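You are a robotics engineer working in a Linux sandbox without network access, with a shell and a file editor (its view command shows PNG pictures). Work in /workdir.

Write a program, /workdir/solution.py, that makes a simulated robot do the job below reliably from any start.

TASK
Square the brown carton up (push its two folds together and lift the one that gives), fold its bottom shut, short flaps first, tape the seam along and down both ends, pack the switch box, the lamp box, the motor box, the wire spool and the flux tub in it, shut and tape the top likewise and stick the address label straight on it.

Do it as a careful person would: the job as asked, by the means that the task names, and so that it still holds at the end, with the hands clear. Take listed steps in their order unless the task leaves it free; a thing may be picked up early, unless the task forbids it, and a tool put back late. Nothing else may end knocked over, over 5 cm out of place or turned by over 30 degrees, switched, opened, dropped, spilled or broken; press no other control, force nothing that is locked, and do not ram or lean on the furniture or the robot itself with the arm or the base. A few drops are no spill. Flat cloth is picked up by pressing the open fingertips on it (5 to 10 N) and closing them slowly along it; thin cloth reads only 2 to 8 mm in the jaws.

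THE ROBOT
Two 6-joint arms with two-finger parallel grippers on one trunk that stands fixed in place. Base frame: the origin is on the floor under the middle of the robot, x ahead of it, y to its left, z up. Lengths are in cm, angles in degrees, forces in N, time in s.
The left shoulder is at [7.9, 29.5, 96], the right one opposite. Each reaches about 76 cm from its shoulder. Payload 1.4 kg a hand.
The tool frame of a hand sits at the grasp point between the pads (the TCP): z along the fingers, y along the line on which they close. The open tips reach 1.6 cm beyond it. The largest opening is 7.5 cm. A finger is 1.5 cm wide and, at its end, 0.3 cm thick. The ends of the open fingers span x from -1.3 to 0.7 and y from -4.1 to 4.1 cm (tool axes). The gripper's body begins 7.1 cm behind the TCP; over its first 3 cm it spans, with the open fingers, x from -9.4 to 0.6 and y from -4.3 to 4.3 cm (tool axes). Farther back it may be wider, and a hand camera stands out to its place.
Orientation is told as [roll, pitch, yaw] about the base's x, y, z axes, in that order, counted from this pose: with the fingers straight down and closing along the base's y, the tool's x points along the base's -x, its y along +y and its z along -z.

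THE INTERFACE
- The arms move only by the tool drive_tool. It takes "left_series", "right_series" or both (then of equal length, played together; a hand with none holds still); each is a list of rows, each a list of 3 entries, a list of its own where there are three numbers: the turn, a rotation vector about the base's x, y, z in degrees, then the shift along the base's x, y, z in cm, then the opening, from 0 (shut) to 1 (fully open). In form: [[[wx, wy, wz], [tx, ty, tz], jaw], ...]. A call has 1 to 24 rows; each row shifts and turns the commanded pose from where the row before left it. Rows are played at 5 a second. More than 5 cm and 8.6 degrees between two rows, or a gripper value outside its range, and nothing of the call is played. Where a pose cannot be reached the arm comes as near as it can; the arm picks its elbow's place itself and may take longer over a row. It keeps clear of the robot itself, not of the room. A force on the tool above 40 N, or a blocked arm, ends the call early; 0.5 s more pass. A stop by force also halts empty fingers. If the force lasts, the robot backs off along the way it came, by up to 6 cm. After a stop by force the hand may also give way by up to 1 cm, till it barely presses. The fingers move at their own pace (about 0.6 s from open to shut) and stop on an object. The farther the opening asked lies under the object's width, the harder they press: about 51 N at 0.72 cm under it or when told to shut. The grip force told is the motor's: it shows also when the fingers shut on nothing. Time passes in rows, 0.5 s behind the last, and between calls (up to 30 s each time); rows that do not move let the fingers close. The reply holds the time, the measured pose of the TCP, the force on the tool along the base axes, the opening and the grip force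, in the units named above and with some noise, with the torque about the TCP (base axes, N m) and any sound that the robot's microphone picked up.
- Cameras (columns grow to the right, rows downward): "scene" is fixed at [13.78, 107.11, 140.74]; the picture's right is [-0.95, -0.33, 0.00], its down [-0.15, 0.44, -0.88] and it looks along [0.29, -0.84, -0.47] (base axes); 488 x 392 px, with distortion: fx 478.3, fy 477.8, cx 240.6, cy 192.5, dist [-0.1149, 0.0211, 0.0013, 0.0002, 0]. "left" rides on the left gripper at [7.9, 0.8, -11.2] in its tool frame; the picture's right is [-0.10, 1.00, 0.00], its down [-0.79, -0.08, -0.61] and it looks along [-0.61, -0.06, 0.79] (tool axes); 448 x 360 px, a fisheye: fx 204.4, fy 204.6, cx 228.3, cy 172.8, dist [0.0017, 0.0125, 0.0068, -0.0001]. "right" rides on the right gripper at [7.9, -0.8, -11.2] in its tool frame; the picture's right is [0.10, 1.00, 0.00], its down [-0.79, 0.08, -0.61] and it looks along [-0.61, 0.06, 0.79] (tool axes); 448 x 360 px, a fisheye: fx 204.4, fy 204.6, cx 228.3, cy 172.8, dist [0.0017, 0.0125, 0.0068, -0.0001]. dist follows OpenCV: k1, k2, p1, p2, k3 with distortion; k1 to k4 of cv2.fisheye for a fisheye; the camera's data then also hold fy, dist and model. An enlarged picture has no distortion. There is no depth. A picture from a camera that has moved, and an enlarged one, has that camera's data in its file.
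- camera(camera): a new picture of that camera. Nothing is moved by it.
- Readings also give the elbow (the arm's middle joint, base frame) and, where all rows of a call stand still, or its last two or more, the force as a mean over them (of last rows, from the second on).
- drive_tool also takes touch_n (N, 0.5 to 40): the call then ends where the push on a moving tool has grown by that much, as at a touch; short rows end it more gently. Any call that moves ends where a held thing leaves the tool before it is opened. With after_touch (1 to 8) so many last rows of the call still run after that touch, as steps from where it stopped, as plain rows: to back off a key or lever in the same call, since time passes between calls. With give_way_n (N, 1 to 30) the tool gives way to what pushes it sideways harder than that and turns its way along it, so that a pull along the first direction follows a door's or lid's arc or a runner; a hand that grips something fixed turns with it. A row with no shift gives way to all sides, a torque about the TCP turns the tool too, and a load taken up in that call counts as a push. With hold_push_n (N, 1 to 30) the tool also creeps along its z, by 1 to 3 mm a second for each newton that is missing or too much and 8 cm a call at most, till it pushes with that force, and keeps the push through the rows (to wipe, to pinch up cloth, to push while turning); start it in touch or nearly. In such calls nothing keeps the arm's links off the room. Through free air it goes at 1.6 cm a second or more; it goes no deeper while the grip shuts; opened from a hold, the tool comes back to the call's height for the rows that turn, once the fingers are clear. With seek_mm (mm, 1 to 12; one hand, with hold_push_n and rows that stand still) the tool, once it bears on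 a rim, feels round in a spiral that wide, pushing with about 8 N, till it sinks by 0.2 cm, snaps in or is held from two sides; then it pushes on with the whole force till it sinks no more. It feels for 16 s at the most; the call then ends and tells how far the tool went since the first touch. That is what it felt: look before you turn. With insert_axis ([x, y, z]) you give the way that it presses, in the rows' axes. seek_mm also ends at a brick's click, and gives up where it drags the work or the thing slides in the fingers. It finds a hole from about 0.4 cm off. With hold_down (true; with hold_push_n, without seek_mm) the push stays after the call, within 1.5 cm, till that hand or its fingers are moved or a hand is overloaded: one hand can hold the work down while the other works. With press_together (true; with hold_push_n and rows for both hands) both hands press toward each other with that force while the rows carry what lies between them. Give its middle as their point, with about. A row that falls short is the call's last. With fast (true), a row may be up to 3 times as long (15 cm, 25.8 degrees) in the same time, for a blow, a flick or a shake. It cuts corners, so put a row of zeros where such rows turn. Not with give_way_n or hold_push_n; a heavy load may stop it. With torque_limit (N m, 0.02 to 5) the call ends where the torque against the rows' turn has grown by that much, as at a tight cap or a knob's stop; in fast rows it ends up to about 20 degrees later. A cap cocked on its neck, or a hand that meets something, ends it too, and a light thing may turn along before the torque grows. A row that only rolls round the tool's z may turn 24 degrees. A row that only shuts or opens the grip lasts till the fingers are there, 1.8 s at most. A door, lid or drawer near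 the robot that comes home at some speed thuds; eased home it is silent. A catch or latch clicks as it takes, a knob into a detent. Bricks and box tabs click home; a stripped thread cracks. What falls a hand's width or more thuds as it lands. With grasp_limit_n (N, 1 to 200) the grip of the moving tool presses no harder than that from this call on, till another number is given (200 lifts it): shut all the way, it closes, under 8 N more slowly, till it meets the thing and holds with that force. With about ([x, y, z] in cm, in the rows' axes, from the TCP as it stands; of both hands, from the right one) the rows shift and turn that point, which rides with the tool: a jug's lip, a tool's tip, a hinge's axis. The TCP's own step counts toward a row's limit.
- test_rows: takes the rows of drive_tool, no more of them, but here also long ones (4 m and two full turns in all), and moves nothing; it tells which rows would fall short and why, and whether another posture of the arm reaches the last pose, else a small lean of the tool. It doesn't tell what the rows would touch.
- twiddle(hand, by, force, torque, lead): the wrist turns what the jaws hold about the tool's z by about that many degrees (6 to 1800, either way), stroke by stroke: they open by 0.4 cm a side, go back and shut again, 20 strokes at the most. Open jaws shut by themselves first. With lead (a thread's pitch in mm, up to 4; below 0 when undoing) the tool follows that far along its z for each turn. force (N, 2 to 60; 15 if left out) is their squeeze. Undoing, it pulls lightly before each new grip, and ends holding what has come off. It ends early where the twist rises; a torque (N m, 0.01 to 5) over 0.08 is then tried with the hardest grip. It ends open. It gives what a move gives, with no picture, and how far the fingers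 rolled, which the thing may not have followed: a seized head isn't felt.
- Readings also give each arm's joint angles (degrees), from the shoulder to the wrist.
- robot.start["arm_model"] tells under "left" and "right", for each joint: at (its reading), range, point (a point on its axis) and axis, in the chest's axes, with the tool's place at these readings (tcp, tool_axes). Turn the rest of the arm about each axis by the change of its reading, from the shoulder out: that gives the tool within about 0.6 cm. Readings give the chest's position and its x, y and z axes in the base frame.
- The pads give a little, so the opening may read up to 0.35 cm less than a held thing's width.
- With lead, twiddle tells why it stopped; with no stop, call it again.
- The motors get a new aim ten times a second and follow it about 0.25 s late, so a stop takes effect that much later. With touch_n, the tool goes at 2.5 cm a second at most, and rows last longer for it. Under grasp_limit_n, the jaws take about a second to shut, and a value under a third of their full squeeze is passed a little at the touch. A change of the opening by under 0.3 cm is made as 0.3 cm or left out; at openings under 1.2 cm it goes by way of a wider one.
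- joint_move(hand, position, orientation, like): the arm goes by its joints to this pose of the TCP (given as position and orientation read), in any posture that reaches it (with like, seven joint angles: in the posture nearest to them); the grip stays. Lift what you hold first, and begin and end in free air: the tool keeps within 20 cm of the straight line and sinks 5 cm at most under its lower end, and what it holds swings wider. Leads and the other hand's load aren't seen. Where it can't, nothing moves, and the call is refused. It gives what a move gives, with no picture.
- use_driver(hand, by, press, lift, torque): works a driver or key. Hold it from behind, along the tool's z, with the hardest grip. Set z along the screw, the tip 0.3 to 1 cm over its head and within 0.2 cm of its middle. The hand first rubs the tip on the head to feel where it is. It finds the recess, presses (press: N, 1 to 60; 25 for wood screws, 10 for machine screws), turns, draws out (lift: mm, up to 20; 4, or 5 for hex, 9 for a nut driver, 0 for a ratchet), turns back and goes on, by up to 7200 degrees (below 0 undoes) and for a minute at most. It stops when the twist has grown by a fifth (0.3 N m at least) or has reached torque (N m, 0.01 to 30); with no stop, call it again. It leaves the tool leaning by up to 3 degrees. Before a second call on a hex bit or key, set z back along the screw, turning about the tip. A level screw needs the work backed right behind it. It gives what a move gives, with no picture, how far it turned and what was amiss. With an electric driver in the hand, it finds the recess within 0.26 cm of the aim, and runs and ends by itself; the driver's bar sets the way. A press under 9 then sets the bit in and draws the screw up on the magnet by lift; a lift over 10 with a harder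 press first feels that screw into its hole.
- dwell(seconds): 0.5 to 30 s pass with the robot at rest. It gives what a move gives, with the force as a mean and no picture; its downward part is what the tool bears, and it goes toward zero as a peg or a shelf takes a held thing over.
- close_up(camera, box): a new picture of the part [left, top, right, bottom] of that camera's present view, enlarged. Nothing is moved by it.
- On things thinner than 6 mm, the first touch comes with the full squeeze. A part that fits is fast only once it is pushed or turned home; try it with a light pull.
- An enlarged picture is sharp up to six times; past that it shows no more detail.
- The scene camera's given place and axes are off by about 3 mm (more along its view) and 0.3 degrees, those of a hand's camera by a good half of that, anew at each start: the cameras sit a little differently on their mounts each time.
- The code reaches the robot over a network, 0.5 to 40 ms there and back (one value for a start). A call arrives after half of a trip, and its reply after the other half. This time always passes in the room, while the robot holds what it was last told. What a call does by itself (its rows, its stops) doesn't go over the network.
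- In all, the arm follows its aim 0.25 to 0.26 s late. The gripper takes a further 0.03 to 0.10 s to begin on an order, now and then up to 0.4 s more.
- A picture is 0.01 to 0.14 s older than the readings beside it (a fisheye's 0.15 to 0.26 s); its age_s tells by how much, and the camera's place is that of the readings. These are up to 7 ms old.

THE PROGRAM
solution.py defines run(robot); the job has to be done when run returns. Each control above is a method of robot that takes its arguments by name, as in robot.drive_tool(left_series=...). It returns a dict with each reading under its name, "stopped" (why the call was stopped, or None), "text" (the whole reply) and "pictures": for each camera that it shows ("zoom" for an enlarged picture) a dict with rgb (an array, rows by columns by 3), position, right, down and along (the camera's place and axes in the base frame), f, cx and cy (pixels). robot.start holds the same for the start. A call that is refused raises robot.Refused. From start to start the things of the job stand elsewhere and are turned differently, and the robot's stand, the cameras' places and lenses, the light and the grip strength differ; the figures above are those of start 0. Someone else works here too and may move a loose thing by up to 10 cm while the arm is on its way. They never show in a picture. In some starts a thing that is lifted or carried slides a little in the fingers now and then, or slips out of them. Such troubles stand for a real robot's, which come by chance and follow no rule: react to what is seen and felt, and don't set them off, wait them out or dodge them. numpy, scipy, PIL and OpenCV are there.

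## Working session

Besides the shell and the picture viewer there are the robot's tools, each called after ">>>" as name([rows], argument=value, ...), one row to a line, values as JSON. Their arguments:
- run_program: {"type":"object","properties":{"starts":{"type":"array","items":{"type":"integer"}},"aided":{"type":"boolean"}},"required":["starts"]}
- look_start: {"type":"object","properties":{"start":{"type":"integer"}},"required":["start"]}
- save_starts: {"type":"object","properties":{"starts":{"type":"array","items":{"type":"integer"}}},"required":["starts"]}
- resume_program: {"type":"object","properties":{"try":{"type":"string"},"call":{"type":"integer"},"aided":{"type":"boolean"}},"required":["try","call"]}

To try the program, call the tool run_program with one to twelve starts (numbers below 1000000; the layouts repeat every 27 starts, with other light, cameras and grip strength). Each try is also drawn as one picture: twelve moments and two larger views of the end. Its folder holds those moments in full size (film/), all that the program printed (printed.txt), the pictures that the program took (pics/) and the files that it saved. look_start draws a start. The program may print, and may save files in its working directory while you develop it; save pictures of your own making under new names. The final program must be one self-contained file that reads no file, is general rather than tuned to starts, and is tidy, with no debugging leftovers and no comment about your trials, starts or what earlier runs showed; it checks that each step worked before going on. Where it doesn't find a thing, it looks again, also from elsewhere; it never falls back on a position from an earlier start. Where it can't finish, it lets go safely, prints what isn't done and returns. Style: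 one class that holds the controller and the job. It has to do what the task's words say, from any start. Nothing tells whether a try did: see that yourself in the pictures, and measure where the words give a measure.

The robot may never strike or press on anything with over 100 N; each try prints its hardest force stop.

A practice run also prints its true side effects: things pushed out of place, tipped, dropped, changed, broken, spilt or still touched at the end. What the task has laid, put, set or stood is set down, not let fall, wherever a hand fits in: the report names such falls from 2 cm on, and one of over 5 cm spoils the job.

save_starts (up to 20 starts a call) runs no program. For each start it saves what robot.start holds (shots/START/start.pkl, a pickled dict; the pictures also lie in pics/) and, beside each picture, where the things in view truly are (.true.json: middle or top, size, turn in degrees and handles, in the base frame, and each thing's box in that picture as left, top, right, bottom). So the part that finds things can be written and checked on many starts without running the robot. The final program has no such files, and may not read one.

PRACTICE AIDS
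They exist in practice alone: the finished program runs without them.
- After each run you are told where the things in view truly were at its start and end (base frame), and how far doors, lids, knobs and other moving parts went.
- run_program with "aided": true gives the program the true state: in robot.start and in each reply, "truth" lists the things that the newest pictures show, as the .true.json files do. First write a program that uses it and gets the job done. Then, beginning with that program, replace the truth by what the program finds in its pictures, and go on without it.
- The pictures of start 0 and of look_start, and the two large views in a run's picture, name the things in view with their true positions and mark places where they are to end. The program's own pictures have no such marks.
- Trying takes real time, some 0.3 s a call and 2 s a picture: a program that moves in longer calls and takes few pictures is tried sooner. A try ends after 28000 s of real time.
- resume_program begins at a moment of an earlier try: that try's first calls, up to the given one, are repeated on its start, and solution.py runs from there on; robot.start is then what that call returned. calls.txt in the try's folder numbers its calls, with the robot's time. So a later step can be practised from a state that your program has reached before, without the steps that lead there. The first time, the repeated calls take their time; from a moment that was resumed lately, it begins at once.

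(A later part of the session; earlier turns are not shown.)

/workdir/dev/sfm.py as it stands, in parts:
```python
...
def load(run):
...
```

```bash
cd /workdir; sed -n 1,360p src/g_job.py
```

```text
# ---------------------------------------------------------------- the job's measures

REST = np.array([-25, -5, 105, 66, 88, -15.])
SURVEY = np.array([[-47, 0, 102, 69, 87, -17], [2, 15, 112, 61, 135, 74], [44, 29, 94, 17, 131, 68], [43, -1, 133, 4, 99, 54], [34, 48, 55, 53, 84, 22],
                   [28, 21, 70, 64, 81, 2], [59, 38, 74, 52, 122, -19], [-11, 26, 79, 75, 90, -101], [24, 35, 81, 69, 34, -73], [-21, 24, 91, 69, 53, -77],
                   [-34, -11, 139, 24, 47, -52], [-29, -51, 151, 25, 83, -35], [17, 28, 88, 64, 115, 13], [20, 39, 65, 78, 83, 25], [-16, 18, 74, 77, 87, -16]], float)
NO_LOAD = np.zeros((0, 4))
WORK_YAW = -35

# The tape gun's frame lies in its middle plane, x along the handle to the head.
GUN_MIDDLE = pose([0, 0, 2.9])
GUN_WEIGHT = 4.5
ROLLER = np.array([14.1, -5, 0])
GUN_BALLS = np.array([(x, -1.7, 0, 1.8) for x in range(-14, 0, 3)] + [(*p[:3], 3.3) for p in circle(3.6, 1, 0, 2.4, 6)]
                     + [(x, y, z, 1.4) for x, y in ((14.1, -5), (12.5, -3.3), (10, -3.5)) for z in (-1.6, 1.4)])
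GUN_LINES = np.vstack([circle(3.6, 1, 5.45, r, n) for r, n in ((5.4, 50), (3.8, 50), (3.6, 50))] + [oblong(-15.35, -2.35, -2.8, -.6, 4.3, .3)])
GUN_BLUE = [grid(np.linspace(-15.3, -2.4, 14), [-2.8, -.6], [-1.4, 1.4]), circle(3.6, 1, 2.5, 3.6)[:, :3]]
CARRYING_GRASP = pose([-7.2, -1.72, -.5], zy(spin(1, 80) @ X, Y))
TAPING_GRASP = pose([-4.6, -1.72, -.5], zy(spin(1, 85) @ X, -Y))

# The roller's way in the rim's frame: x, z, the handle's lean, the push along x and along z.
TAPE_START = [(12.6, -5.3, -20, 0, 0), (12.05, -5.3, -20, -6, 0), (12.05, -3, -20, -6, 0), (12.05, -.5, -20, -3, 0), (12.05, 2, -20, -2, 0), (9.2, 2, -20, 0, 0)]
TAPE_FIRST_HALF = [(9.2, 1.3, -20, 0, -3), (9.2, 1.3, -20, 0, -7), (6.5, 1.3, -20, 0, -7), (4, 1.3, -20, 0, -7), (.5, 1.3, -20, 0, -7)]
TAPE_SECOND_HALF = [(-2, 1.3, -5, 0, -7), (-5, 1.3, 15, 0, -7), (-8, 1.3, 30, 0, -7), (-10.2, 1.3, 45, 0, -6), (-11.2, 1.3, 48, 0, -2), (-13, 1, 50, 0, 0),
                    (-13, -1, 54, 0, 0), (-12.1, -1, 54, 5, 0), (-12.1, -2.5, 54, 6.5, 0), (-12.1, -4, 54, 6.5, 0)]

# How the hands stand, in the rim's frame, while the short flaps are at these angles, and for other work on the flaps.
SHORT_ANGLES = [20, 115, 160]
SHORT_STANCES = {'left': [zy([.73, 0, -.67], Y), zy([.63, 0, -.77], Y), zx([.12, -.18, -.98], [-.99, .1, -.14])],
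                 'right': [zx([-.17, .62, -.77], [.08, -.8, -.6]), zx([-.45, .45, -.77], [.1, -.86, -.5]), zx([-.05, .28, -.95], [.83, -.5, -.2])]}
LONG_STANCES = {'left': zx([.6, -.45, -.62], [-.7, -.1, -.6]), 'right': zx([.2, .7, -.7], [-.3, -.6, -.7])}
SPREAD_STANCES = {'left': zx([.02, .24, -.97], [.17, -.96, -.24]), 'right': zx([.17, .56, -.81], [-.29, -.76, -.59])}
TIP_STANCES = {'left': zy(spin(2, -60) @ spin(1, 26) @ X, -Z), 'right': zy(spin(2, 70) @ spin(1, 42) @ X, Z) @ spin(2, -30)}
END_HOLD = spin(1, -35) @ DOWN
SIDE_HOLD = zx([.22, -.6, -.77], [.26, -.72, .64])

# For each thing in the order of packing: its place on the carton's floor, and how the hand should lean to put it there.
SLOTS = {'flux tub': (.6, 2.7, 8), 'wire spool': (-4.2, -2.8, 0), 'switch box': (-5.6, 2.9, -3), 'motor box': (2.8, -2.8, 20), 'lamp box': (6.4, 2.8, 33)}
PINCH_DEPTH = 1.6

# The label's frame lies at its free end, x along it. It goes on the near flap, beside the seam.
LABEL_LINES = oblong(0, 9, -2.8, 2.8, 0, .4)
LABEL_Y = -4.3
PEEL = np.array([[-.3, 0, 1], [-1, 0, 2.5], [-2, 0, 4.5], [-4, 0, 7.5]])


def gun_on_carton(S, x, z, lean):
    """The gun's pose with its roller at x, z over the seam."""
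    axes = spin(1, -lean) @ np.column_stack([-Z, X, -Y])
    return S @ pose([x, 0, z] - axes @ ROLLER, axes)


def lean_of(grasp):
    return np.degrees(np.arcsin(grasp[0, 2]))


def leaning(grasp, lean):
    """This grasp with the fingers leaning so far toward the gun's head."""
    return pose(grasp[:3, 3], spin(1, lean_of(grasp) - lean) @ grasp[:3, :3])


def swung_grasp(view, T, grasp):
    """The grasp with the lean that the gun's blue parts show in the view of the hand at T, if its head has dropped; else None."""
    blue = (likeness(view.rgb, 'blue') > .15) - .5

    def cover(lean):
        mask = np.zeros(blue.shape, np.uint8)
        for P in (app(inv(leaning(grasp, lean)), part) for part in GUN_BLUE):
            if P[:, 0].max() > 1:
                cv2.fillConvexPoly(mask, cv2.convexHull(project(view, app(T, P[P[:, 0] > 1])).astype(np.int32)), 1)
        return (blue * mask).sum()

    lean = max(range(0, 61, 2), key=cover)
    return leaning(grasp, lean) if lean > lean_of(grasp) + 16 else None


def fit_grasp(view, T, grasp):
    """The tool's pose on the gun as the view of the hand at T shows it."""
    def seat(g):
        return pose(g[..., :3], spin(1, g[..., 3])) @ inv(grasp)

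    def model(g):
        return carried(T @ seat(g) @ inv(GUN_MIDDLE), GUN_LINES)

    best, score = fit([view], model, np.zeros(4), [.4, .08, .3, 6], blurs=(.4, .3, .2, .1, .05, 0, 0), tries=500)
    return inv(seat(best)) if score > .7 else grasp


def label_pinch(twist):
    """How far the fingertips go over the label's end; twisted ones tend to squeeze it out."""
    return 1.5 + twist / 25


def label_grasp(slant, pitch, twist, back=0):
    """The tool's pose on the label's free end, in the frame of the label's feeder."""
    axes = spin(1, pitch) @ spin(0, twist) @ zy(spin(2, slant) @ X, -Z)
    return tip_pose([-4.5, 0, 7.5] + label_pinch(twist) * spin(1, pitch)[:, 0], axes, TIP + Z * back)


def fit_label(views, T, doubt):
    """The shift and the turns (yaw, droop, roll) from T with which the label lies in the views, and how well it fits."""
    def model(g):
        return carried(T @ pose(g[..., :3], spin(2, g[..., 3]) @ spin(1, g[..., 4]) @ spin(0, g[..., 5])), LABEL_LINES)

    best, score = fit(views, model, np.zeros(6), doubt, blurs=(.5, .35, .2, .1, .05, 0, 0), tries=800)
    shown = [likeness(sample(view.rgb, project(view, model(best)[:, :3] * .85 + .15 * model(best)[:, :3].mean(0))), 'white').mean() for view in views]
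    if DEBUG: DEBUG.append(('held label', best.round(1), score, shown))
    return best, score * (max(shown) > .15)


def load_balls(T, balls):
    return np.c_[app(T, balls[:, :3]), balls[:, 3]]


def area_round(T, reach):
    return T[0, 3] - reach, T[0, 3] + reach, T[1, 3] - reach, T[1, 3] + reach


class Packer:
    """Drives the two arms and does the job."""

    def __init__(self, robot):
        self.robot, self.now = robot, dict(robot.start)
        self.aim = {hand: self.read(hand) for hand in HANDS}
        self.jaw = dict.fromkeys(HANDS, 0.0)
        self.load = dict.fromkeys(HANDS, NO_LOAD)
        self.error = dict.fromkeys(HANDS, 0 * ERROR_SIZES)
        self.gain = dict.fromkeys(HANDS, 1.0)
        self.mount, self.places, self.fixed, self.adrift, self.rows = {}, {}, [], set(), 24
        self.held = self.lost_at = self.label_grasp = None
        self.box = self.grasp = self.spot = self.flat_spot = self.gun_home = self.gun_spot = self.edge = None

    # ------------------------------------------------------------ readings

    def call(self, control, **arguments):
        reply = getattr(self.robot, control)(**arguments)
        self.now.update(reply)
        return reply

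    def read(self, hand):
        return pose(self.now[hand + '_position'], rpy(*self.now[hand + '_orientation']))

    def tool(self, hand):
        return true_tool(hand, joints(hand, self.read(hand))[0], self.error[hand])

    def tip(self, hand, tip=TIP):
        return app(self.tool(hand), tip)

    def width(self, hand):
        return self.now[hand + '_width']

    def sounds(self):
        return ' '.join(re.findall(r'heard: (.*)', self.now['text']))

    def posture(self, hand):
        return joints(hand, self.tool(hand))[0]

    def reach(self, hand, T):
        """Joint angles for true poses, and how far the motors then are from their limits."""
        Q, margin = joints(hand, T)
        motors = Q - joint_error(hand, Q, self.error[hand])
        return Q, np.minimum(margin + 2, np.minimum(motors - LIMITS[:, 0], LIMITS[:, 1] - motors).min(-1))

    def balls(self, hand, width=None):
        return np.vstack([hand_balls(hand, self.width(hand) if width is None else width), self.load[hand]])

    def arm(self, hand):
        return arm_balls(hand, self.posture(hand), self.balls(hand))

    def things(self, *but):
        return [box for name, T in self.places.items() if name not in but for box in placed_blocks(T, THINGS[name].blocks)]

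    def room(self, *but):
        return BODY + [BENCH] + self.fixed + self.things(*but) + (plates(self.box) if self.box and 'carton' not in but else [])

    # ------------------------------------------------------------ moving

    def play(self, goals, step, rest=0, shortfalls=4, **options):
        """Moves the hands in step through these poses, given as the arms read them."""
        track, owner = {hand: [self.aim[hand]] for hand in goals}, []
        for k in range(max(map(len, goals.values()))):
            legs = {hand: (track[hand][-1], way[min(k, len(way) - 1)]) for hand, way in goals.items()}
            size = max(max(norm(B[:3, 3] - A[:3, 3]) / step, norm(rvec(B @ inv(A))) / min(8, 3 + 1.5 * step)) for A, B in legs.values())
            n = int(size) + 1
            owner += [k] * n
            for hand, (A, B) in legs.items():
                track[hand] += [blend(A, B, (i + 1) / n) for i in range(n)]
        owner += owner[-1:] * rest
        for first in range(0, len(owner), self.rows):
            part = {hand: (way + way[-1:] * rest)[first:first + self.rows + 1] for hand, way in track.items()}
            rows = {hand + '_series': [[rvec(B @ inv(A)).tolist(), (B - A)[:3, 3].tolist(), float(self.jaw[hand])] for A, B in zip(way, way[1:])]
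                    for hand, way in part.items()}
            reply = self.call('drive_tool', **rows, **options)
            short = {hand: int(row) for hand, row in re.findall(r'(left|right) hand out of reach.*?row (\d+)', reply['text'])}
            if self.grasp is not None:
                # Under the gun's weight, the stretched arm may trail so far that it counts as blocked.
                short.update(('right', int(row)) for row in re.findall(r'row (\d+) \(right hand\): the arm was blocked', reply['stopped'] or ''))
            row = min(short.values(), default=self.rows)
            self.aim.update({hand: way[min(row, len(way) - 1)] for hand, way in part.items()})
            near = all(norm((self.read(hand) - self.aim[hand])[:3, 3]) < 4 + 9 * (hand == 'right' and self.grasp is not None) for hand in short)
            for hand in set(short) | set(goals if reply['stopped'] else ()):
                self.settle(hand, self.bearing(hand, self.read(hand)))
            if short and shortfalls and near:
                done = owner[first + row - 1] + 1
                if done <= owner[-1]:
                    self.play({hand: way[min(done, len(way) - 1):] for hand, way in goals.items()}, step, rest, shortfalls - 1, **options)
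                return
            if short or reply['stopped']:
                raise RuntimeError('an arm was stopped: %s' % (reply['stopped'] or 'out of reach'))

    def settle(self, hand, A):
        """Commands A outright, since a stop leaves the commanded pose unknown."""
        self.aim[hand] = A
        self.adrift.add(hand)
        angles = Rotation.from_matrix(A[:3, :3] @ DOWN).as_euler('xyz', degrees=True)
        with suppress(self.robot.Refused):
            if not self.call('joint_move', hand=hand, position=A[:3, 3].tolist(), orientation=angles.tolist(), like=self.now[hand + '_joint angles'])['stopped']:
                self.adrift.remove(hand)

    def drive(self, ways, step=3.0, rest=0):
        """Moves the hands in step through these true poses."""
        self.play({hand: [reading_for(hand, T, self.error[hand]) for T in np.reshape(way, (-1, 4, 4))] for hand, way in ways.items()}, step, rest)

    def nudge(self, hand, shift, step=2.0):
        self.drive({hand: shifted(self.tool(hand), shift)}, step)

    def grip(self, hand, jaw, **options):
        self.jaw[hand] = jaw
        self.play({hand: [self.aim[hand]]}, 1, 3, **options)

    def arrive(self, hand, T, step=1.5):
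        """Moves straight to T and takes up what the soft joints lack."""
        self.drive({hand: T}, step)
        for _ in range(2):
            off, twist = (T - self.tool(hand))[:3, 3], rvec(T @ inv(self.tool(hand)))
            if norm(off) < .2 and norm(twist) < 1:
                break
            A = self.aim[hand]
            self.play({hand: [pose(A[:3, 3] + np.clip(off, -1, 1), rmat(np.clip(twist, -4, 4)) @ A[:3, :3])]}, step)

    def swing(self, hand, way, aim=lambda T: T, step=4.5):
        """Moves through these joint angles, with an eye on a carried gun."""
        poses = [tool_at(hand, q) for a, b in zip(way, way[1:]) for q in between(a, b, 1)]
        kept = poses[:1]
        for T, after in zip(poses[1:], poses[2:]):
            if norm((after - kept[-1])[:3, 3]) > .95 * step or norm(rvec(after @ inv(kept[-1]))) > 7.5:
                kept.append(T)
        kept = [aim(T) for T in kept + poses[-1:]]
        while hand == 'right' and self.grasp is not None and len(kept) > 6:
            self.play({hand: kept[:5]}, step)
            kept = kept[5:]
            if swung_grasp(self.see(hand), self.tool(hand), self.grasp) is not None:
                raise RuntimeError('the tape gun has turned in the fingers')
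        self.play({hand: kept}, step, 1)

    def travel(self, hand, T, jaw=None):
        """Moves to T round whatever is in the way."""
        if jaw is not None:
            self.jaw[hand] = jaw
        balls, boxes, other = self.balls(hand, max(self.width(hand), 7.5 * self.jaw[hand])), self.room(), self.arm(OTHER[hand])
        goal, margin = self.reach(hand, T)
        for room in (2.5, 1.2):
            way = margin > -3 and route(self.posture(hand), goal, lambda Q: clearance(hand, Q, balls, boxes, other), room)
            if way:
                self.swing(hand, way, lambda T: reading_for(hand, self.bearing(hand, T), self.error[hand]), 3 if len(self.load[hand]) else 4.5)
                if hand in self.adrift:
                    self.settle(hand, self.aim[hand])
                return
        raise RuntimeError('no way is free for the %s hand' % hand)

    def retire(self, *hands):
        for hand in hands or HANDS:
            self.travel(hand, tool_at(hand, REST))

    def bearing(self, hand, T, push=0 * Z):
        """The aim for T that makes up for the weight of a held gun and for its roller's push."""
        if hand == 'left' or self.grasp is None:
            return T
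        G = T @ inv(self.grasp)
        return loaded(hand, T, (Z * GUN_WEIGHT, G[:3, 3]), (push, app(G, ROLLER)))

    def lead(self, contact, stages, push, low, high):
        """Leads both fingertips through contact(hand, stage), a tool pose and axes; where one trails, its push grows within bounds."""
        push, stages = dict.fromkeys(HANDS, np.array(push, float)), [np.broadcast_to(s, 2) for s in stages]
        for start, end in zip(stages, stages[1:]):
            ways = {hand: [contact(hand, s) for s in np.linspace(a, b, 4)[1:]] for hand, a, b in zip(HANDS, start, end)}
            self.drive({hand: [loaded(hand, T, (axes @ push[hand], app(T, TIP))) for T, axes in way] for hand, way in ways.items()}, 1)
            for hand, way in ways.items():
                T, axes = way[-1]
                push[hand] = np.clip(push[hand] + 1.6 * (app(T, TIP) - self.tip(hand)) @ axes, low, high)

    def upright_fingers(self, hand, points, width=0):
        """The steepest orientation in which the fingertips get to all these points with ease."""
        angles, axes = orientations(np.arange(-90, 91, 15), np.arange(-10, 46, 5), [-10, 0, 10])
        Q, margin = self.reach(hand, tip_pose(np.asarray(points)[:, None], axes))
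        ease = np.minimum(margin.min(0), 14) / 3 - np.abs(angles) @ [.005, .05, .08]
        best = np.argsort(-ease)[:60]
        gap = clearance(hand, Q[:, best], self.balls(hand, width), BODY + self.fixed + self.things('flat carton')).min(0)
        return axes[best[np.argmax(ease[best] + 2 * np.minimum(gap, 2))]]

    # ------------------------------------------------------------ seeing

    def see(self, hand):
        picture = self.call('camera', camera=hand)['pictures'][hand]
        view = make_view(picture, hand, self.read(hand), joints(hand, self.read(hand))[0])
        place_views([view], self.error)
        (own, radii), (other, others) = (arm_balls(h, self.posture(h), hand_balls(h, self.width(h))) for h in (hand, OTHER[hand]))
        view.free = free_pixels(view, np.vstack([own, other]), np.r_[radii, others + .7])
        view.rgb = (view.rgb * self.gain[hand]).astype(np.float32)
        self.mount[hand] = view.mount
        return view

    def look(self, hand, target, far, azimuth=0, elevation=90, leeway=25):
        """A picture of the target from about this direction and distance, as far as the arm gets there with ease."""
        G = grid(np.arange(-180, 180, 15), np.arange(35, 86, 10), np.arange(-180, 180, 20), [.85, 1, 1.15])
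        back = spin(2, G[:, 0]) @ spin(1, -G[:, 1])
        T = pose(target + far * G[:, 3:] * back[..., 0], back @ spin(1, -90) @ spin(2, G[:, 2]) @ spin(0, -22)) @ inv(self.mount[hand])
        Q, margin = self.reach(hand, T)
        aside = np.degrees(norm(back[..., 0] - spin(2, azimuth) @ spin(1, -elevation) @ X))
        ease = np.minimum(margin, 15) / 4 - 9 * (margin < 3) - norm((Q - self.posture(hand)) * JOINT_LEVERS) / 25 - (aside / leeway) ** 2 - 6 * np.abs(G[:, 3] - 1)
        best = np.argsort(-ease)[:250]
        gap = clearance(hand, Q[best], self.balls(hand), self.room(), self.arm(OTHER[hand]))
        self.travel(hand, T[best[np.argmax(ease[best] + 3 * np.minimum(gap, 3.5))]])
        return self.see(hand)

    def find(self, name, hand):
        """Looks for a thing round its last place, from several sides if need be."""
        last, views = self.places[name], []
        size = norm(THINGS[name].lines[:, :2]).max()
        for far, azimuth, elevation in ((22, 0, 90), (26, 120, 60), (30, -120, 60)):
            views.append(self.look(hand, app(last, Z * THINGS[name].level), far + .6 * size, azimuth, elevation))
            T = locate(views, name, area_round(last, size + 14), last[2, 3])
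            if T is not None:
                self.places[name] = T
                return T
        raise RuntimeError('the %s is not to be seen' % name)

    def still_there(self, name, hand):
        """Checks a thing's place from where the hand hovers; if it is gone, finds it anew."""
        last = self.places[name]
        T = locate([self.see(hand)], name, area_round(last, norm(THINGS[name].lines[:, :2]).max() + 3), last[2, 3])
        if T is not None and norm((T - last)[:2, 3]) < .8 and abs(wrap(yaw_of(T) - yaw_of(last), 180)) < 6 + 90 * (len(THINGS[name].yaws) == 1):
            return True
        self.find(name, hand)
        return False

    def measure_carton(self, worked=(), doubt=1.2, before=None):
        """Fits the carton to a picture from each hand and returns these; it may also have moved far, or have stayed as it was before."""
        for elevation in (50, 65, 40, 55):
            middle = app(rim(self.box), -Z * (2 if self.box.lying else 4 if self.box.numbers[4:].min() > 80 else 1))
            views = [self.look(hand, middle, 37, azimuth, elevation, 15) for hand, azimuth in zip(HANDS, (120, -80))]
            box, score = fit_carton(views, self.box, doubt, worked)
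            rival = max((fitted for guess in (self.box, before) if guess for fitted in search_carton(views, guess, worked)), key=lambda b: evidence(views, b))
            if DEBUG: DEBUG.append(('carton', score, evidence(views, box), evidence(views, rival), (rival.numbers - box.numbers).round(1)))
            if evidence(views, rival) > 1.25 * evidence(views, box) + 10:
                self.box, doubt = rival, 1.2
            elif score > .3:
                self.box = box
```

```bash
cd /workdir; sed -n 905,1075p src/g_job.py; cat src/devrun.py | head -140; cat stub.py
```

```text
        return False

    def pack(self, name):
        self.set_carton_right()
        self.retire('right')
        if name not in self.places:
            if self.in_carton(name):
                return
            self.places[name] = self.lost_at
        self.find(name, 'left')
        self.put_in(name, *self.pick(name))
        if not self.in_carton(name):
            print('The %s was set down in the carton, but is hidden there.' % name)

    # ------------------------------------------------------------ the label

    def plan_peel(self):
        """The feeder's pose and the slant, pitch and twist of the fingers that bend the label least."""
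        G, K = grid(np.arange(-25, 41, 5), np.arange(10, 36, 5), np.arange(0, 26, 5)), self.find('label', 'right')
        holds = np.array([[label_grasp(*g), label_grasp(*g, 4), shifted(label_grasp(*g), PEEL[-2])] for g in G])
        Q, margin = self.reach('right', K @ holds)
        gap = clearance('right', Q, hand_balls('right', 2.6), self.room('label')).min(1)
        off = np.abs(G - [15, 15, 0])
        return K, *G[np.argmax(np.minimum(margin.min(1), 8) + 3 * np.minimum(gap, 1.5) - off @ [.05, .08, .08] - off ** 2 @ [0, .004, .006] - 3 * (G[:, 0] < 0))]

    def peel_label(self):
        """Peels the label off its feeder by its free end; the carton is first turned to suit the fingers' slant."""
        self.set_carton_right()
        K, slant, pitch, twist = self.plan_peel()
        if slant < 0:
            self.spot[2] = WORK_YAW + 10 - slant
            self.set_carton_right()
        self.retire('left')
        self.travel('right', K @ label_grasp(slant, pitch, twist, 4), .35)
        self.arrive('right', K @ label_grasp(slant, pitch, twist), 1)
        self.label_grasp = tip_pose(label_pinch(twist) * X, zy(spin(2, slant + 3) @ X, -Z))
        self.load['right'] = load_balls(inv(self.label_grasp), np.array([(x, 0, -.1 * x, 2.8) for x in (3, 6.5)]))
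        self.grip('right', 0, grasp_limit_n=200)
        self.drive({'right': shifted(self.tool('right'), PEEL @ K[:3, :3].T)}, .7)

    def over_carton(self, x, z, tilt):
        return rim(self.box) @ pose([x, LABEL_Y, z], spin(1, tilt)) @ self.label_grasp

    def take_label(self):
        """Brings the label over the carton, where the other hand's camera sees how it sits in the fingers."""
        for _ in range(3):
            if self.label_grasp is None:
                self.peel_label()
            self.travel('right', self.over_carton(-3.5, 8, 30))
            T, yaw = self.tool('right') @ inv(self.label_grasp) @ turn(1, 8), self.box.numbers[2]
            views = [self.look('left', app(T, 4.5 * X), 20, yaw + azimuth, elevation, 15) for azimuth, elevation in ((65, 65), (140, 40))]
            (x, y, _, yaw, _, _), score = fit_label(views, T, [.4, .5, .3, 6, 5, 3])
            if score > .5:
                self.label_grasp = inv(pose([x, y, 0], spin(2, yaw))) @ self.label_grasp
                return self.retire('left')
            self.label_grasp, self.load['right'] = None, NO_LOAD
        raise RuntimeError('the label does not come off')

    def stick_label(self):
        """Sets the label's far end on the carton, lays the rest down, slides the fingers off and presses it on."""
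        self.take_label()
        self.arrive('right', self.over_carton(-2.8, 7.5, 30), 1)
        self.rows = 6
        self.drive({'right': [self.over_carton(*k) for k in ((-2.8, 6, 30), (-3.2, 5, 30), (-3.8, 3.5, 28), (-4.2, 2, 25), (-4.3, 1.1, 22))]}, .6, 1)
        self.grip('right', .12)
        self.drive({'right': self.over_carton(-7.3, 1.1, 22)}, .5)
        self.label_grasp, self.load['right'] = None, NO_LOAD
        self.nudge('right', 4 * Z)

    def press_label(self):
        points = app(rim(self.box), [[x, LABEL_Y, .3] for x in (3.6, 1.2, -1.2, -3.6)])
        axes = self.upright_fingers('right', points)
        self.travel('right', tip_pose(points[0] + 3 * Z, axes), .3)
        for p in points:
            T = tip_pose(p, axes)
            self.drive({'right': [shifted(T, Z), loaded('right', T, (-8 * Z, p))]}, 1, 2)
            self.drive({'right': shifted(T, 1.5 * Z)}, 1)
        self.nudge('right', 3 * Z)
        self.rows = 24
        views = self.measure_carton()
        best, score = fit_label(views, rim(self.box) @ pose([-4.5, LABEL_Y, .1]), [1, .7, .1, 5, 0, 0])
        if score < .4:
            raise RuntimeError('the label is not to be seen on the carton')
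        print('The label sits %.0f degrees off straight.' % abs(best[3]))

    # ------------------------------------------------------------ tidying up

    def put_gun_back(self):
        """Slides the carton off the gun's first place, if it stands on it, and lays the gun there."""
        home, ways = placed_blocks(self.gun_home, THINGS['tape gun'].blocks + [block(-11, -1, -6.5, 3, 0, 6)]), np.arange(0, 18.)
        for room in (2.5, 1.2, .8):
            G = flat(*self.box.numbers[:3])
            lack = cramping(shifted(G, ways[:, None] * G[:3, 1]), [block(-10.85, 10.85, -7.85, 7.85, 0, 1)], home + self.things(), room)
            far = ways[np.argmin(lack + .02 * ways)]
            if not far:
                break
            self.slide_carton(self.box.numbers[:3] + np.r_[far * G[:2, 1], 0])
        self.retire('left')
        self.take_gun(CARRYING_GRASP)
        self.put_gun(self.gun_home)

    # ------------------------------------------------------------ the whole job

    def steps(self):
        shutting = [('folding the short flaps of the %s', self.fold_short_flaps), ('folding the long flaps of the %s', self.fold_long_flaps), ('taping the %s', self.tape)]
        return ([('finding the things', self.survey), ('clearing the gun away', self.clear_gun_away), ('squaring the carton', self.square_up),
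                 ('standing it bottom up', self.stand_up)] + [(text % 'bottom', step) for text, step in shutting]
                + [('tipping it over', self.lay_down), ('standing it upright', self.stand_up), ('opening its top', self.spread_short_flaps)]
                + [('packing the ' + name, lambda name=name: self.pack(name)) for name in SLOTS] + [(text % 'top', step) for text, step in shutting]
                + [('sticking the label on', self.stick_label), ('pressing it down', self.press_label), ('putting the gun back', self.put_gun_back),
                   ('taking the hands away', self.retire)])

    def rise(self, hand):
        """Lifts the hand straight up till its load is clear of everything."""
        ups = np.arange(2., 21)
        way = shifted(self.tool(hand), ups[:, None] * Z)
        Q, margin = self.reach(hand, way)
        gap = clearance(hand, Q, self.balls(hand), self.room())
        self.drive({hand: self.bearing(hand, way[np.argmax(np.minimum(gap, 3) - 9 * (margin < 0) - .02 * ups)])}, 1.5)

    def free_hand(self, hand):
        """After a mishap: sets down what the hand carries, or notes where it was lost, and takes the hand away."""
        self.call('dwell', seconds=.5)
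        self.settle(hand, self.bearing(hand, self.read(hand)))
        T, empty = self.tool(hand), self.jaw[hand] > 0 or self.width(hand) < 1.5
        if hand == 'right' and self.grasp is not None:
            if not empty:
                self.check_gun()
                self.rise(hand)
                return self.put_gun(self.gun_spot)
            self.places['tape gun'], self.grasp = flat(*place_of(T @ inv(self.grasp))), None
        elif hand == 'right' and self.label_grasp is not None:
            return self.nudge(hand, 6 * Z, .7)
        elif hand == 'left' and self.held:
            name, self.held, self.lost_at = self.held, None, flat(*place_of(T), TABLE + .2)
            if not empty:
                self.rise(hand)
                return self.put_in(name, np.degrees(np.arcsin(norm(T[:2, 2]))), self.width(hand))
        self.load[hand] = NO_LOAD
        self.grip(hand, max(self.jaw[hand], .35))
        self.drive({hand: shifted(T @ pose(-3 * Z), 2 * Z)}, 1.5)

    def let_go(self):
        for action in (self.free_hand, self.retire):
            for hand in HANDS:
                try:
                    action(hand)
                except Exception as trouble:
                    print('While letting go: %s.' % trouble)

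    def attempt(self, text, step):
        for again in range(4):
            try:
                if again and self.box and 'flat carton' not in self.places:
                    self.measure_carton((L, R, N, F) if self.box.numbers[4:].min() < 80 else (), 2)
                step()
                return True
            except Exception as trouble:
                print('Trouble in %s: %s.' % (text, trouble))
                self.let_go()
        return False

    def work(self):
        steps = self.steps()
        while steps and self.attempt(*steps[0]):
            steps.pop(0)
        print('Not done: %s.' % ', '.join(text for text, _ in steps) if steps else 'The carton is packed, taped and labelled.')


def run(robot):
    Packer(robot).work()
import sys; sys.path.insert(0,'/workdir/src')
from lib import *
import lib, traceback
DEV=dict(truth_carton=False, upto=99, hooks=None)
class Dev(Packer):
    def __init__(s,robot):
        Packer.__init__(s,robot); s.n=0; s.truth={}; s.fresh={}; s.views=[]; s.stage=0; s.cpu=time.process_time(); s.t0=time.time()
        s.startno=int(re.findall(r'start(\d+)',os.getcwd())[-1]); s.logf=open('log.txt','w'); s.quiet=False
        s.note_truth(robot.start)
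        if s.now['time_s']>0:
            fs=sorted(glob.glob('/workdir/runs/*_start%d/state_*.pkl'%s.startno),key=os.path.getmtime)[::-1]; best=None
            for f in fs:
                d=pickle.load(open(f,'rb')); c=abs(d['t']-s.now['time_s'])+sum(norm((d['at'][h]-s.read(h))[:3,3]) for h in HANDS)
                if best is None or c<best[0]-1e-6: best=(c,f,d)
            s.log('resume',best[:2]); s.__dict__.update(best[2]['state'])
            if s.stage>2: s.places.pop('flat carton',0)
            if s.stage==1: s.share_out_bench(); s.log('  spots',s.flat_spot,s.spot,place_of(s.gun_spot))
    def log(s,*a): print('#%d t%.0f'%(s.n,s.now['time_s']),*a,file=s.logf,flush=True)
    def note_truth(s,r):
        if r.get('truth'): s.fresh={t['name']:t for t in r['truth']}; s.truth.update(s.fresh)
    def call(s,control,**kw):
        s.flush(); r=Packer.call(s,control,**kw); s.n+=1; s.note_truth(r)
        s.rips=getattr(s,'rips','')[-30:]+('r' if 'rip' in s.sounds() else '.')
        extra=[l[:150] for l in r['text'].split('\n') if ('heard' in l.lower() and re.sub('rip|heard|[ ,:]','',l)) or 'out of reach' in l]
        if r['stopped'] or extra and 'snap' not in extra[0] or control=='joint_move': s.log('  !',sys._getframe(1).f_code.co_name,s.where(),r['stopped'],*extra)
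        return r
    def flush(s):
        for d in DEBUG[getattr(s,'flushed',1):]:
            if d[0] in('tape','held label','carton','folds'): s.log('  dbg',*[np.round(x,2) if not isinstance(x,str) else x for x in d])
        s.flushed=len(DEBUG)
    def check_gun(s):
        g0=s.grasp; Packer.check_gun(s); D=s.grasp@inv(g0); g=s.fresh.get('blue tape gun'); G=s.tool('right')@inv(s.grasp)
        s.log('  seat',('/'+s.where()).split('/')[-2],'lean %.0f'%lean_of(s.grasp),s.grasp[:3,3].round(1),'true axis',(G[:3,:3].T@(g['centre']-G[:3,3])).round(1) if g else '')
    def in_carton(s,name):
        n=s.n; r=Packer.in_carton(s,name); t=s.truth.get(name)
        s.log('  in carton',name,r,s.n-n,'%.2f'%DEBUG[-1][1],np.round(DEBUG[-1][2],2),(app(inv(rim(s.box)),t['centre']).round(1),t['tilt']) if t else ''); return r
    def let_go(s):
        s.log('TROUBLE',traceback.format_exc()[-420:].replace('\n',' | ')); Packer.let_go(s)
    def where(s):
        return '/'.join(f.name for f in traceback.extract_stack() if f.filename.endswith('g_job.py') and f.name not in('play','drive','call','<lambda>','swing'))
    def true_box(s):
        t={k.replace('brown carton','').strip():v for k,v in s.fresh.items() if k.startswith('brown carton')}
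        w=[180-v['now'] if 'back' in k else v['now'] for k,v in t.items() if k.endswith('wall')]; th=np.radians(w[0] if w else getattr(s,'shear',90)); s.shear=np.degrees(th)
        v=np.array([np.cos(th),-np.sin(th),0])*7.5; mid={'front':-v+Y*.17,'back':v-Y*.17,'left':-X*10.67,'right':X*10.67}; A=[];B=[]
        for k,p in t.items():
            w=k.split()
            if k=='': A.append(mid['front']); B.append(p['centre'])
            elif k.endswith('wall'): A.append(mid[w[0]]); B.append(p['centre'])
            elif k.endswith('flap'): A.append(mid[w[0]]+Z*(5.6 if w[0] in('front','back') else 5.2)*(1 if w[1]=='top' else -1)); B.append(p['pivot'])
        if len(A)<3: return None
        A=np.array(A);B=np.array(B);Rr=Rotation.align_vectors(B-B.mean(0),A-A.mean(0))[0].as_matrix(); C=pose(B.mean(0)-Rr@A.mean(0),Rr)
        S0=rim(s.box) if s.box else flat(0,0,-90)@turn(0,90); lying=abs(C[2,2])<.7; want=S0[:3,2] if s.box and s.box.lying==lying else Z if not lying else -S0[:3,1]
        e=np.sign(C[:3,2]@want); x=C[:3,0]*np.sign(C[:3,0]@S0[:3,0]); z=e*C[:3,2]; S=pose(C[:3,3]+5.6*z,np.column_stack([x,np.cross(z,x),z])); fl=[0]*4; sk=0
        for k,m in mid.items():
            l=app(inv(S)@C,m); i=(L if l[0]<0 else R) if k in('left','right') else (N if l[1]<0 else F); fl[i]=s.truth.get('brown carton %s %s flap'%(k,'top' if e>0 else 'bottom'),{}).get('now',0)
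            if i==F: sk=np.degrees(np.arctan2(l[0],l[1]))
        b=carton(*S[:2,3],yaw_of(S),sk,fl,s.box.depth if s.box else OPEN_DEPTH,lying); b.tilt=norm(rvec(inv(rim(b))@S)); b.dz=S[2,3]-rim(b)[2,3]; return b
    def see(s,hand):
        v=Packer.see(s,hand)
        if s.stage:
            w=SimpleNamespace(**v.__dict__); w.rgb=np.clip(v.rgb/1.3,0,255).astype(np.uint8)
            s.views.append(dict(view=w,where=s.where(),stage=s.stage,n=s.n,truth=dict(s.fresh),box=pickle.loads(pickle.dumps(s.box)),true_box=s.true_box() if s.box else None,tool={h:s.tool(h) for h in HANDS},grasp=s.grasp,places=dict(s.places),width={h:s.width(h) for h in HANDS}))
        return v
    def measure_carton(s,*a,**k):
        exp=s.box.numbers.copy(); r=Packer.measure_carton(s,*a,**k); b=s.true_box(); e='sc %.2f ev %.0f/%.0f'%DEBUG[-1][1:4]; s.flushed=len(DEBUG)
        if b is None: s.log('  carton',exp.round(1),'->',s.box.numbers.round(1),e); return r
        s.log('  carton',b.numbers.round().astype(int),'tilt %.0f dz %.1f'%(b.tilt,b.dz) if b.tilt>2.5 or abs(b.dz)>.4 else '','off',(s.box.numbers-b.numbers)[:4].round(1),(s.box.numbers-b.numbers)[4:].round().astype(int),e)
        if DEV['truth_carton']: s.box=b
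        return r
    def find(s,name,hand):
        n=s.n; T=Packer.find(s,name,hand)
        try: E=inv(true_pose(s.truth,name))@T; e='off %s %.1f'%(E[:3,3].round(1),wrap(yaw_of(E),180))
        except KeyError: e=''
        s.log('  found',name,place_of(T).round(1),e,'%.2f'%DEBUG[-1][1]); return T
    def plan_peel(s):
        r=Packer.plan_peel(s); s.log('  peel',r[1:]); return r
    def still_there(s,name,hand):
        k=len(DEBUG); r=Packer.still_there(s,name,hand)
        if not r: s.log('  NOT still there',name,DEBUG[k:k+1])
        return r
    def travel(s,hand,T,jaw=None):
        t=time.process_time()
        try: return Packer.travel(s,hand,T,jaw)
        except RuntimeError:
            q,m=s.reach(hand,T); s.log('  travel failed',hand,T[:3,3],q.round(),'margin %.0f'%m,'gaps',clearance(hand,np.array([s.posture(hand),q]),s.balls(hand),s.room(),s.arm(OTHER[hand]))); raise
        finally:
            if time.process_time()-t>3: s.log('  slow travel',s.where(),'%.0fs'%(time.process_time()-t))
    def drive(s,ways,*a,**k):
        for h,w in ways.items():
            q,m=s.reach(h,np.reshape(w,(-1,4,4)))
            if m.min()<0: s.log('  beyond reach',h,s.where(),'%.0f'%m.min(),q[m.argmin()].round())
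        r=Packer.drive(s,ways,*a,**k)
        if DEV['hooks']: DEV['hooks'](s,ways)
        return r
    def roll(s,S,way):
        s.rips=''; r=Packer.roll(s,S,way); b=s.true_box(); g=s.fresh.get('blue tape gun')
        s.log('  roll',way[-1],s.rips,s.sounds(),r.round(1),'box',(b.numbers-s.box.numbers)[:3].round(1) if b else '','gun off',(S[:3,:3].T@(g['centre']-(s.tool('right')@inv(s.grasp))[:3,3])).round(1) if g else ''); return r
    def dump(s):
        keep={k:v for k,v in s.__dict__.items() if k not in('robot','now','views','logf','n','cpu','t0','startno','flushed')}
        pickle.dump(dict(state=keep,t=s.now['time_s'],at={h:s.read(h) for h in HANDS}),open('state_%02d.pkl'%s.stage,'wb'))
        pickle.dump(s.views,open('views.pkl','wb'))
    def go(s):
        steps=s.steps(); text=''
        try:
            while s.stage<min(len(steps),DEV['upto']):
                text,step=steps[s.stage]; s.log('==',s.stage,text,'real %.0f cpu %.0f'%(time.time()-s.t0,time.process_time()-s.cpu))
                if not s.attempt(text,step): raise RuntimeError('gave up')
                s.stage+=1; s.flush()
                if s.stage==1: s.log('  spots',s.flat_spot,s.spot,place_of(s.gun_spot),'edge',s.edge)
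                s.dump()
            s.log('== done','real %.0f cpu %.0f'%(time.time()-s.t0,time.process_time()-s.cpu)); print('done')
        except Exception as e:
            s.log('FAILED',text,traceback.format_exc()[-700:]); print('FAILED',s.stage,repr(e)[:100]); pickle.dump(s.views,open('views.pkl','wb'))

def trace(*names):
    def hook(s,ways):
        w=s.where()
        if not any(n in w for n in names): return
        c=s.fresh.get('brown carton',{}); a=[180-v['now'] if 'back' in k else v['now'] for k,v in s.fresh.items() if k.endswith('wall')]
        s.log('   ',w.split('/')[-1],'wall %.0f'%(a[0] if a else -1),(s.true_box() or s.box).numbers.round(0) if s.box else np.round(c.get('centre',[]),1),*['%s %s lag %s F %s'%(h[0],s.tip(h).round(1),(s.tip(h)-app(np.reshape(ways[h],(-1,4,4))[-1],TIP)).round(1),np.round(s.now[h+'_contact_force'])) for h in ways])
    DEV['hooks']=hook

def trace_tape(zoom=None,zbox=[250,60,440,215],when=lambda p:True):
    ims=[]
    def hook(s,ways):
        if not s.where().endswith('roll'): return
        b=s.true_box() or s.box; S=rim(b); G=inv(S)@s.tool('right')@inv(s.grasp); g=s.fresh.get('blue tape gun'); snd=re.findall(r'heard: (.*)',s.now['text'])
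        W=inv(rim(s.box))@np.reshape(ways['right'],(-1,4,4))[-1]@inv(s.grasp); true=''
        if not when(app(G,ROLLER)): return
        if g:
            c=app(inv(S),g['centre']); v=c-app(inv(S),g['handles'][0]); l=np.degrees(np.arctan2(v[0],-v[2])-np.arctan2(1.72,9.38)); side=np.degrees(np.arcsin(v[1]/norm(v)))
            true='TRUE %s lean %.0f side %.0f tilt %s'%((c+spin(1,-l)@np.column_stack([-Z,X,-Y])@ROLLER).round(1),l,side,g['tilt'])
        s.log('    aim',app(W,ROLLER).round(1),'read',app(G,ROLLER).round(1),'%.0f'%np.degrees(np.arctan2(G[0,0],-G[2,0])),true,'F',(S[:3,:3].T@s.now['right_contact_force']).round(),'box',(b.numbers-s.box.numbers)[:3].round(1),'%.0f'%getattr(b,'tilt',0),snd)
        if zoom and zoom(app(G,ROLLER)):
            ims.append([s.robot.camera(camera=k)['pictures'][k]['rgb'] for k in HANDS]+[s.robot.close_up(camera='scene',box=zbox)['pictures']['zoom']['rgb']]); pickle.dump(ims,open('tape.pkl','wb'))
    DEV['hooks']=hook
import sys; sys.path.insert(0,'/workdir/src')
from devrun import *
def run(robot): Dev(robot).go()
```

```bash
cd /workdir; ls runs | tail -8; cat runs/120_start41/log.txt | cut -c1-220 | tail -30; ls runs/120_start41 runs/120_start41/film; python - <<'E'
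import pickle,numpy as np
d=pickle.load(open('lab27.pkl','rb'))
print(type(d))
try:
    for k,v in (d.items() if isinstance(d,dict) else enumerate(d)):
        v=np.array(v)
        if v.shape==(4,4): print(k,v[:3,3].round(1),round(np.degrees(np.arctan2(v[1,0],v[0,0]))))
        else: print(k,v)
except Exception as e: print(e)
E
```

```text
113_start43
114_start43
115_start41
116_start41
117_start41
118_start41
119_start41
120_start41
#94 t1229 label ([39.3, -12.7, 74.0], 167.0, 180, [74.0, 74.1]) tip [ 39.1  -8.2 101.8] [ 33.  12.  80.  70.  77. -77.] [-0.2, 0.5, -1.1] 2.26
#97 t1232   ! settle attempt/let_go/free_hand/settle None
#97 t1232 label ([39.3, -12.7, 74.0], 167.0, 180, [74.0, 74.1]) tip [ 39.1  -8.3 101.7] [ 33.  12.  80.  70.  77. -77.] [1.3, 1.2, 1.4] 2.26
#98 t1233 label ([39.3, -12.7, 74.0], 167.0, 180, [74.0, 74.1]) tip [ 39.1  -8.2 101.7] [ 33.  12.  80.  70.  77. -77.] [-0.4, -0.3, 0.4] 2.66
#107 t1253   carton [41  2 -8 -2 90 92 90 90]  off [ 0.  -0.  -0.2 -0. ] [-1 -2  0  0] sc 0.76 ev 194/194
#122 t1285   carton [41  2 -8 -2 90 92 90 90]  off [ 0.1 -0.2 -0.5 -0. ] [ 0 -2  0  0] sc 0.72 ev 177/177
#122 t1285 TROUBLE Traceback (most recent call last): |   File "/workdir/src/g_job.py", line 1060, in attempt |     step() |     ~~~~^^ |   File "/workdir/src/g_job.py", line 987, in press_label |     raise RuntimeError(
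#122 t1285   dbg held label [ 0.7 -0.8 -0.   0.2 -0.  -0. ] 0.77 [0.01 0.01]
#124 t1290   ! settle attempt/let_go/free_hand/settle None
#124 t1290 label ([39.3, -12.7, 74.0], 167.0, 180, [74.0, 74.1]) tip [ 39.2  -8.2 101.7] [ 33.  12.  80.  70.  77. -77.] [1.2, -0.6, -0.4] 2.26
#125 t1291 label ([39.3, -12.7, 74.0], 167.0, 180, [74.0, 74.1]) tip [ 39.2  -8.2 101.7] [ 33.  12.  79.  70.  77. -77.] [-1.0, 0.5, -0.3] 2.26
#128 t1294   ! settle attempt/let_go/free_hand/settle None
#128 t1294 label ([39.3, -12.7, 74.0], 167.0, 180, [74.0, 74.1]) tip [ 39.2  -8.2 101.7] [ 33.  12.  80.  70.  77. -77.] [-3.5, -1.6, -3.1] 2.26
#129 t1296 label ([39.3, -12.7, 74.0], 167.0, 180, [74.0, 74.1]) tip [ 39.2  -8.2 101.7] [ 33.  12.  80.  70.  77. -77.] [-0.8, 0.3, -0.4] 2.66
#138 t1316   carton [41  2 -8 -2 90 92 90 90]  off [ 0. -0.  0. -0.] [ 0 -2  0  0] sc 0.74 ev 188/189
#153 t1348   carton [41  2 -8 -2 90 92 90 90]  off [ 0.2 -0.1 -0.4 -0. ] [ 0 -2  0  0] sc 0.71 ev 175/175
#153 t1348 TROUBLE Traceback (most recent call last): |   File "/workdir/src/g_job.py", line 1060, in attempt |     step() |     ~~~~^^ |   File "/workdir/src/g_job.py", line 987, in press_label |     raise RuntimeError(
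#153 t1348   dbg held label [ 0.8 -0.7 -0.  -0.2  0.   0. ] 0.79 [0.01 0.01]
#155 t1352   ! settle attempt/let_go/free_hand/settle None
#155 t1352 label ([39.3, -12.7, 74.0], 167.0, 180, [74.0, 74.1]) tip [ 39.2  -8.  101.7] [ 33.  13.  79.  70.  77. -77.] [1.3, 0.9, 0.5] 2.26
#156 t1354 label ([39.3, -12.7, 74.0], 167.0, 180, [74.0, 74.1]) tip [ 39.2  -8.  101.7] [ 33.  13.  79.  70.  77. -77.] [0.1, 0.8, 0.8] 2.26
#159 t1357   ! settle attempt/let_go/free_hand/settle None
#159 t1357 label ([39.3, -12.7, 74.0], 167.0, 180, [74.0, 74.1]) tip [ 39.3  -8.  101.7] [ 33.  13.  79.  70.  77. -77.] [0.4, 0.0, 0.4] 2.26
#160 t1358 label ([39.3, -12.7, 74.0], 167.0, 180, [74.0, 74.1]) tip [ 39.2  -8.  101.7] [ 33.  13.  79.  70.  77. -77.] [-1.2, -0.2, -0.9] 2.66
#164 t1369 FAILED pressing it down Traceback (most recent call last):
  File "/workdir/src/devrun.py", line 107, in go
    if not s.attempt(text,step): raise RuntimeError('gave up')
                                 ^^^^^^^^^^^^^^^^^^^^^^^^^^^^^
RuntimeError: gave up

runs/120_start41:
calls.txt
film
film.png
log.txt
pics
printed.txt
solution.py
state_19.pkl
views.pkl

runs/120_start41/film:
00_1048s.png
01_1105s.png
02_1105s.png
03_1165s.png
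04_1165s.png
05_1227s.png
06_1227s.png
07_1293s.png
08_1293s.png
09_1362s.png
10_1362s.png
11_1369s.png
<class 'dict'>
0 [ 52.  -51.2  74. ] -7
1 [ 60.3 -36.1  74. ] 3
2 [ 49.  -30.8  74. ] 5
3 [ 48.9 -37.3  74. ] -18
4 [ 46.7 -44.9  74. ] 3
5 [ 49.4 -48.6  74. ] 15
6 [ 47.1 -41.5  74. ] -29
7 [ 48.1 -51.5  74. ] -2
8 [ 40.6 -37.5  74. ] 21
9 [ 54.4 -43.1  74. ] 33
10 [ 57.9 -36.4  74. ] 19
11 [ 50.  -39.2  74. ] 22
12 [ 57.8 -33.7  74. ] 3
13 [ 54.1 -31.6  74. ] 20
14 [ 41.8 -44.1  74. ] 25
15 [ 52.5 -38.1  74. ] 17
16 [ 55.  -42.1  74. ] -13
17 [ 45.4 -39.9  74. ] -28
18 [ 57.1 -40.6  74. ] -11
19 [ 48.4 -33.4  74. ] 0
20 [ 43.7 -46.   74. ] -23
21 [ 55.  -29.8  74. ] -19
22 [ 63.9 -36.3  74. ] -10
23 [ 60.5 -29.7  74. ] -33
24 [ 60.6 -36.8  74. ] 5
25 [ 47.9 -33.8  74. ] 26
26 [ 58.7 -40.4  74. ] -3
```

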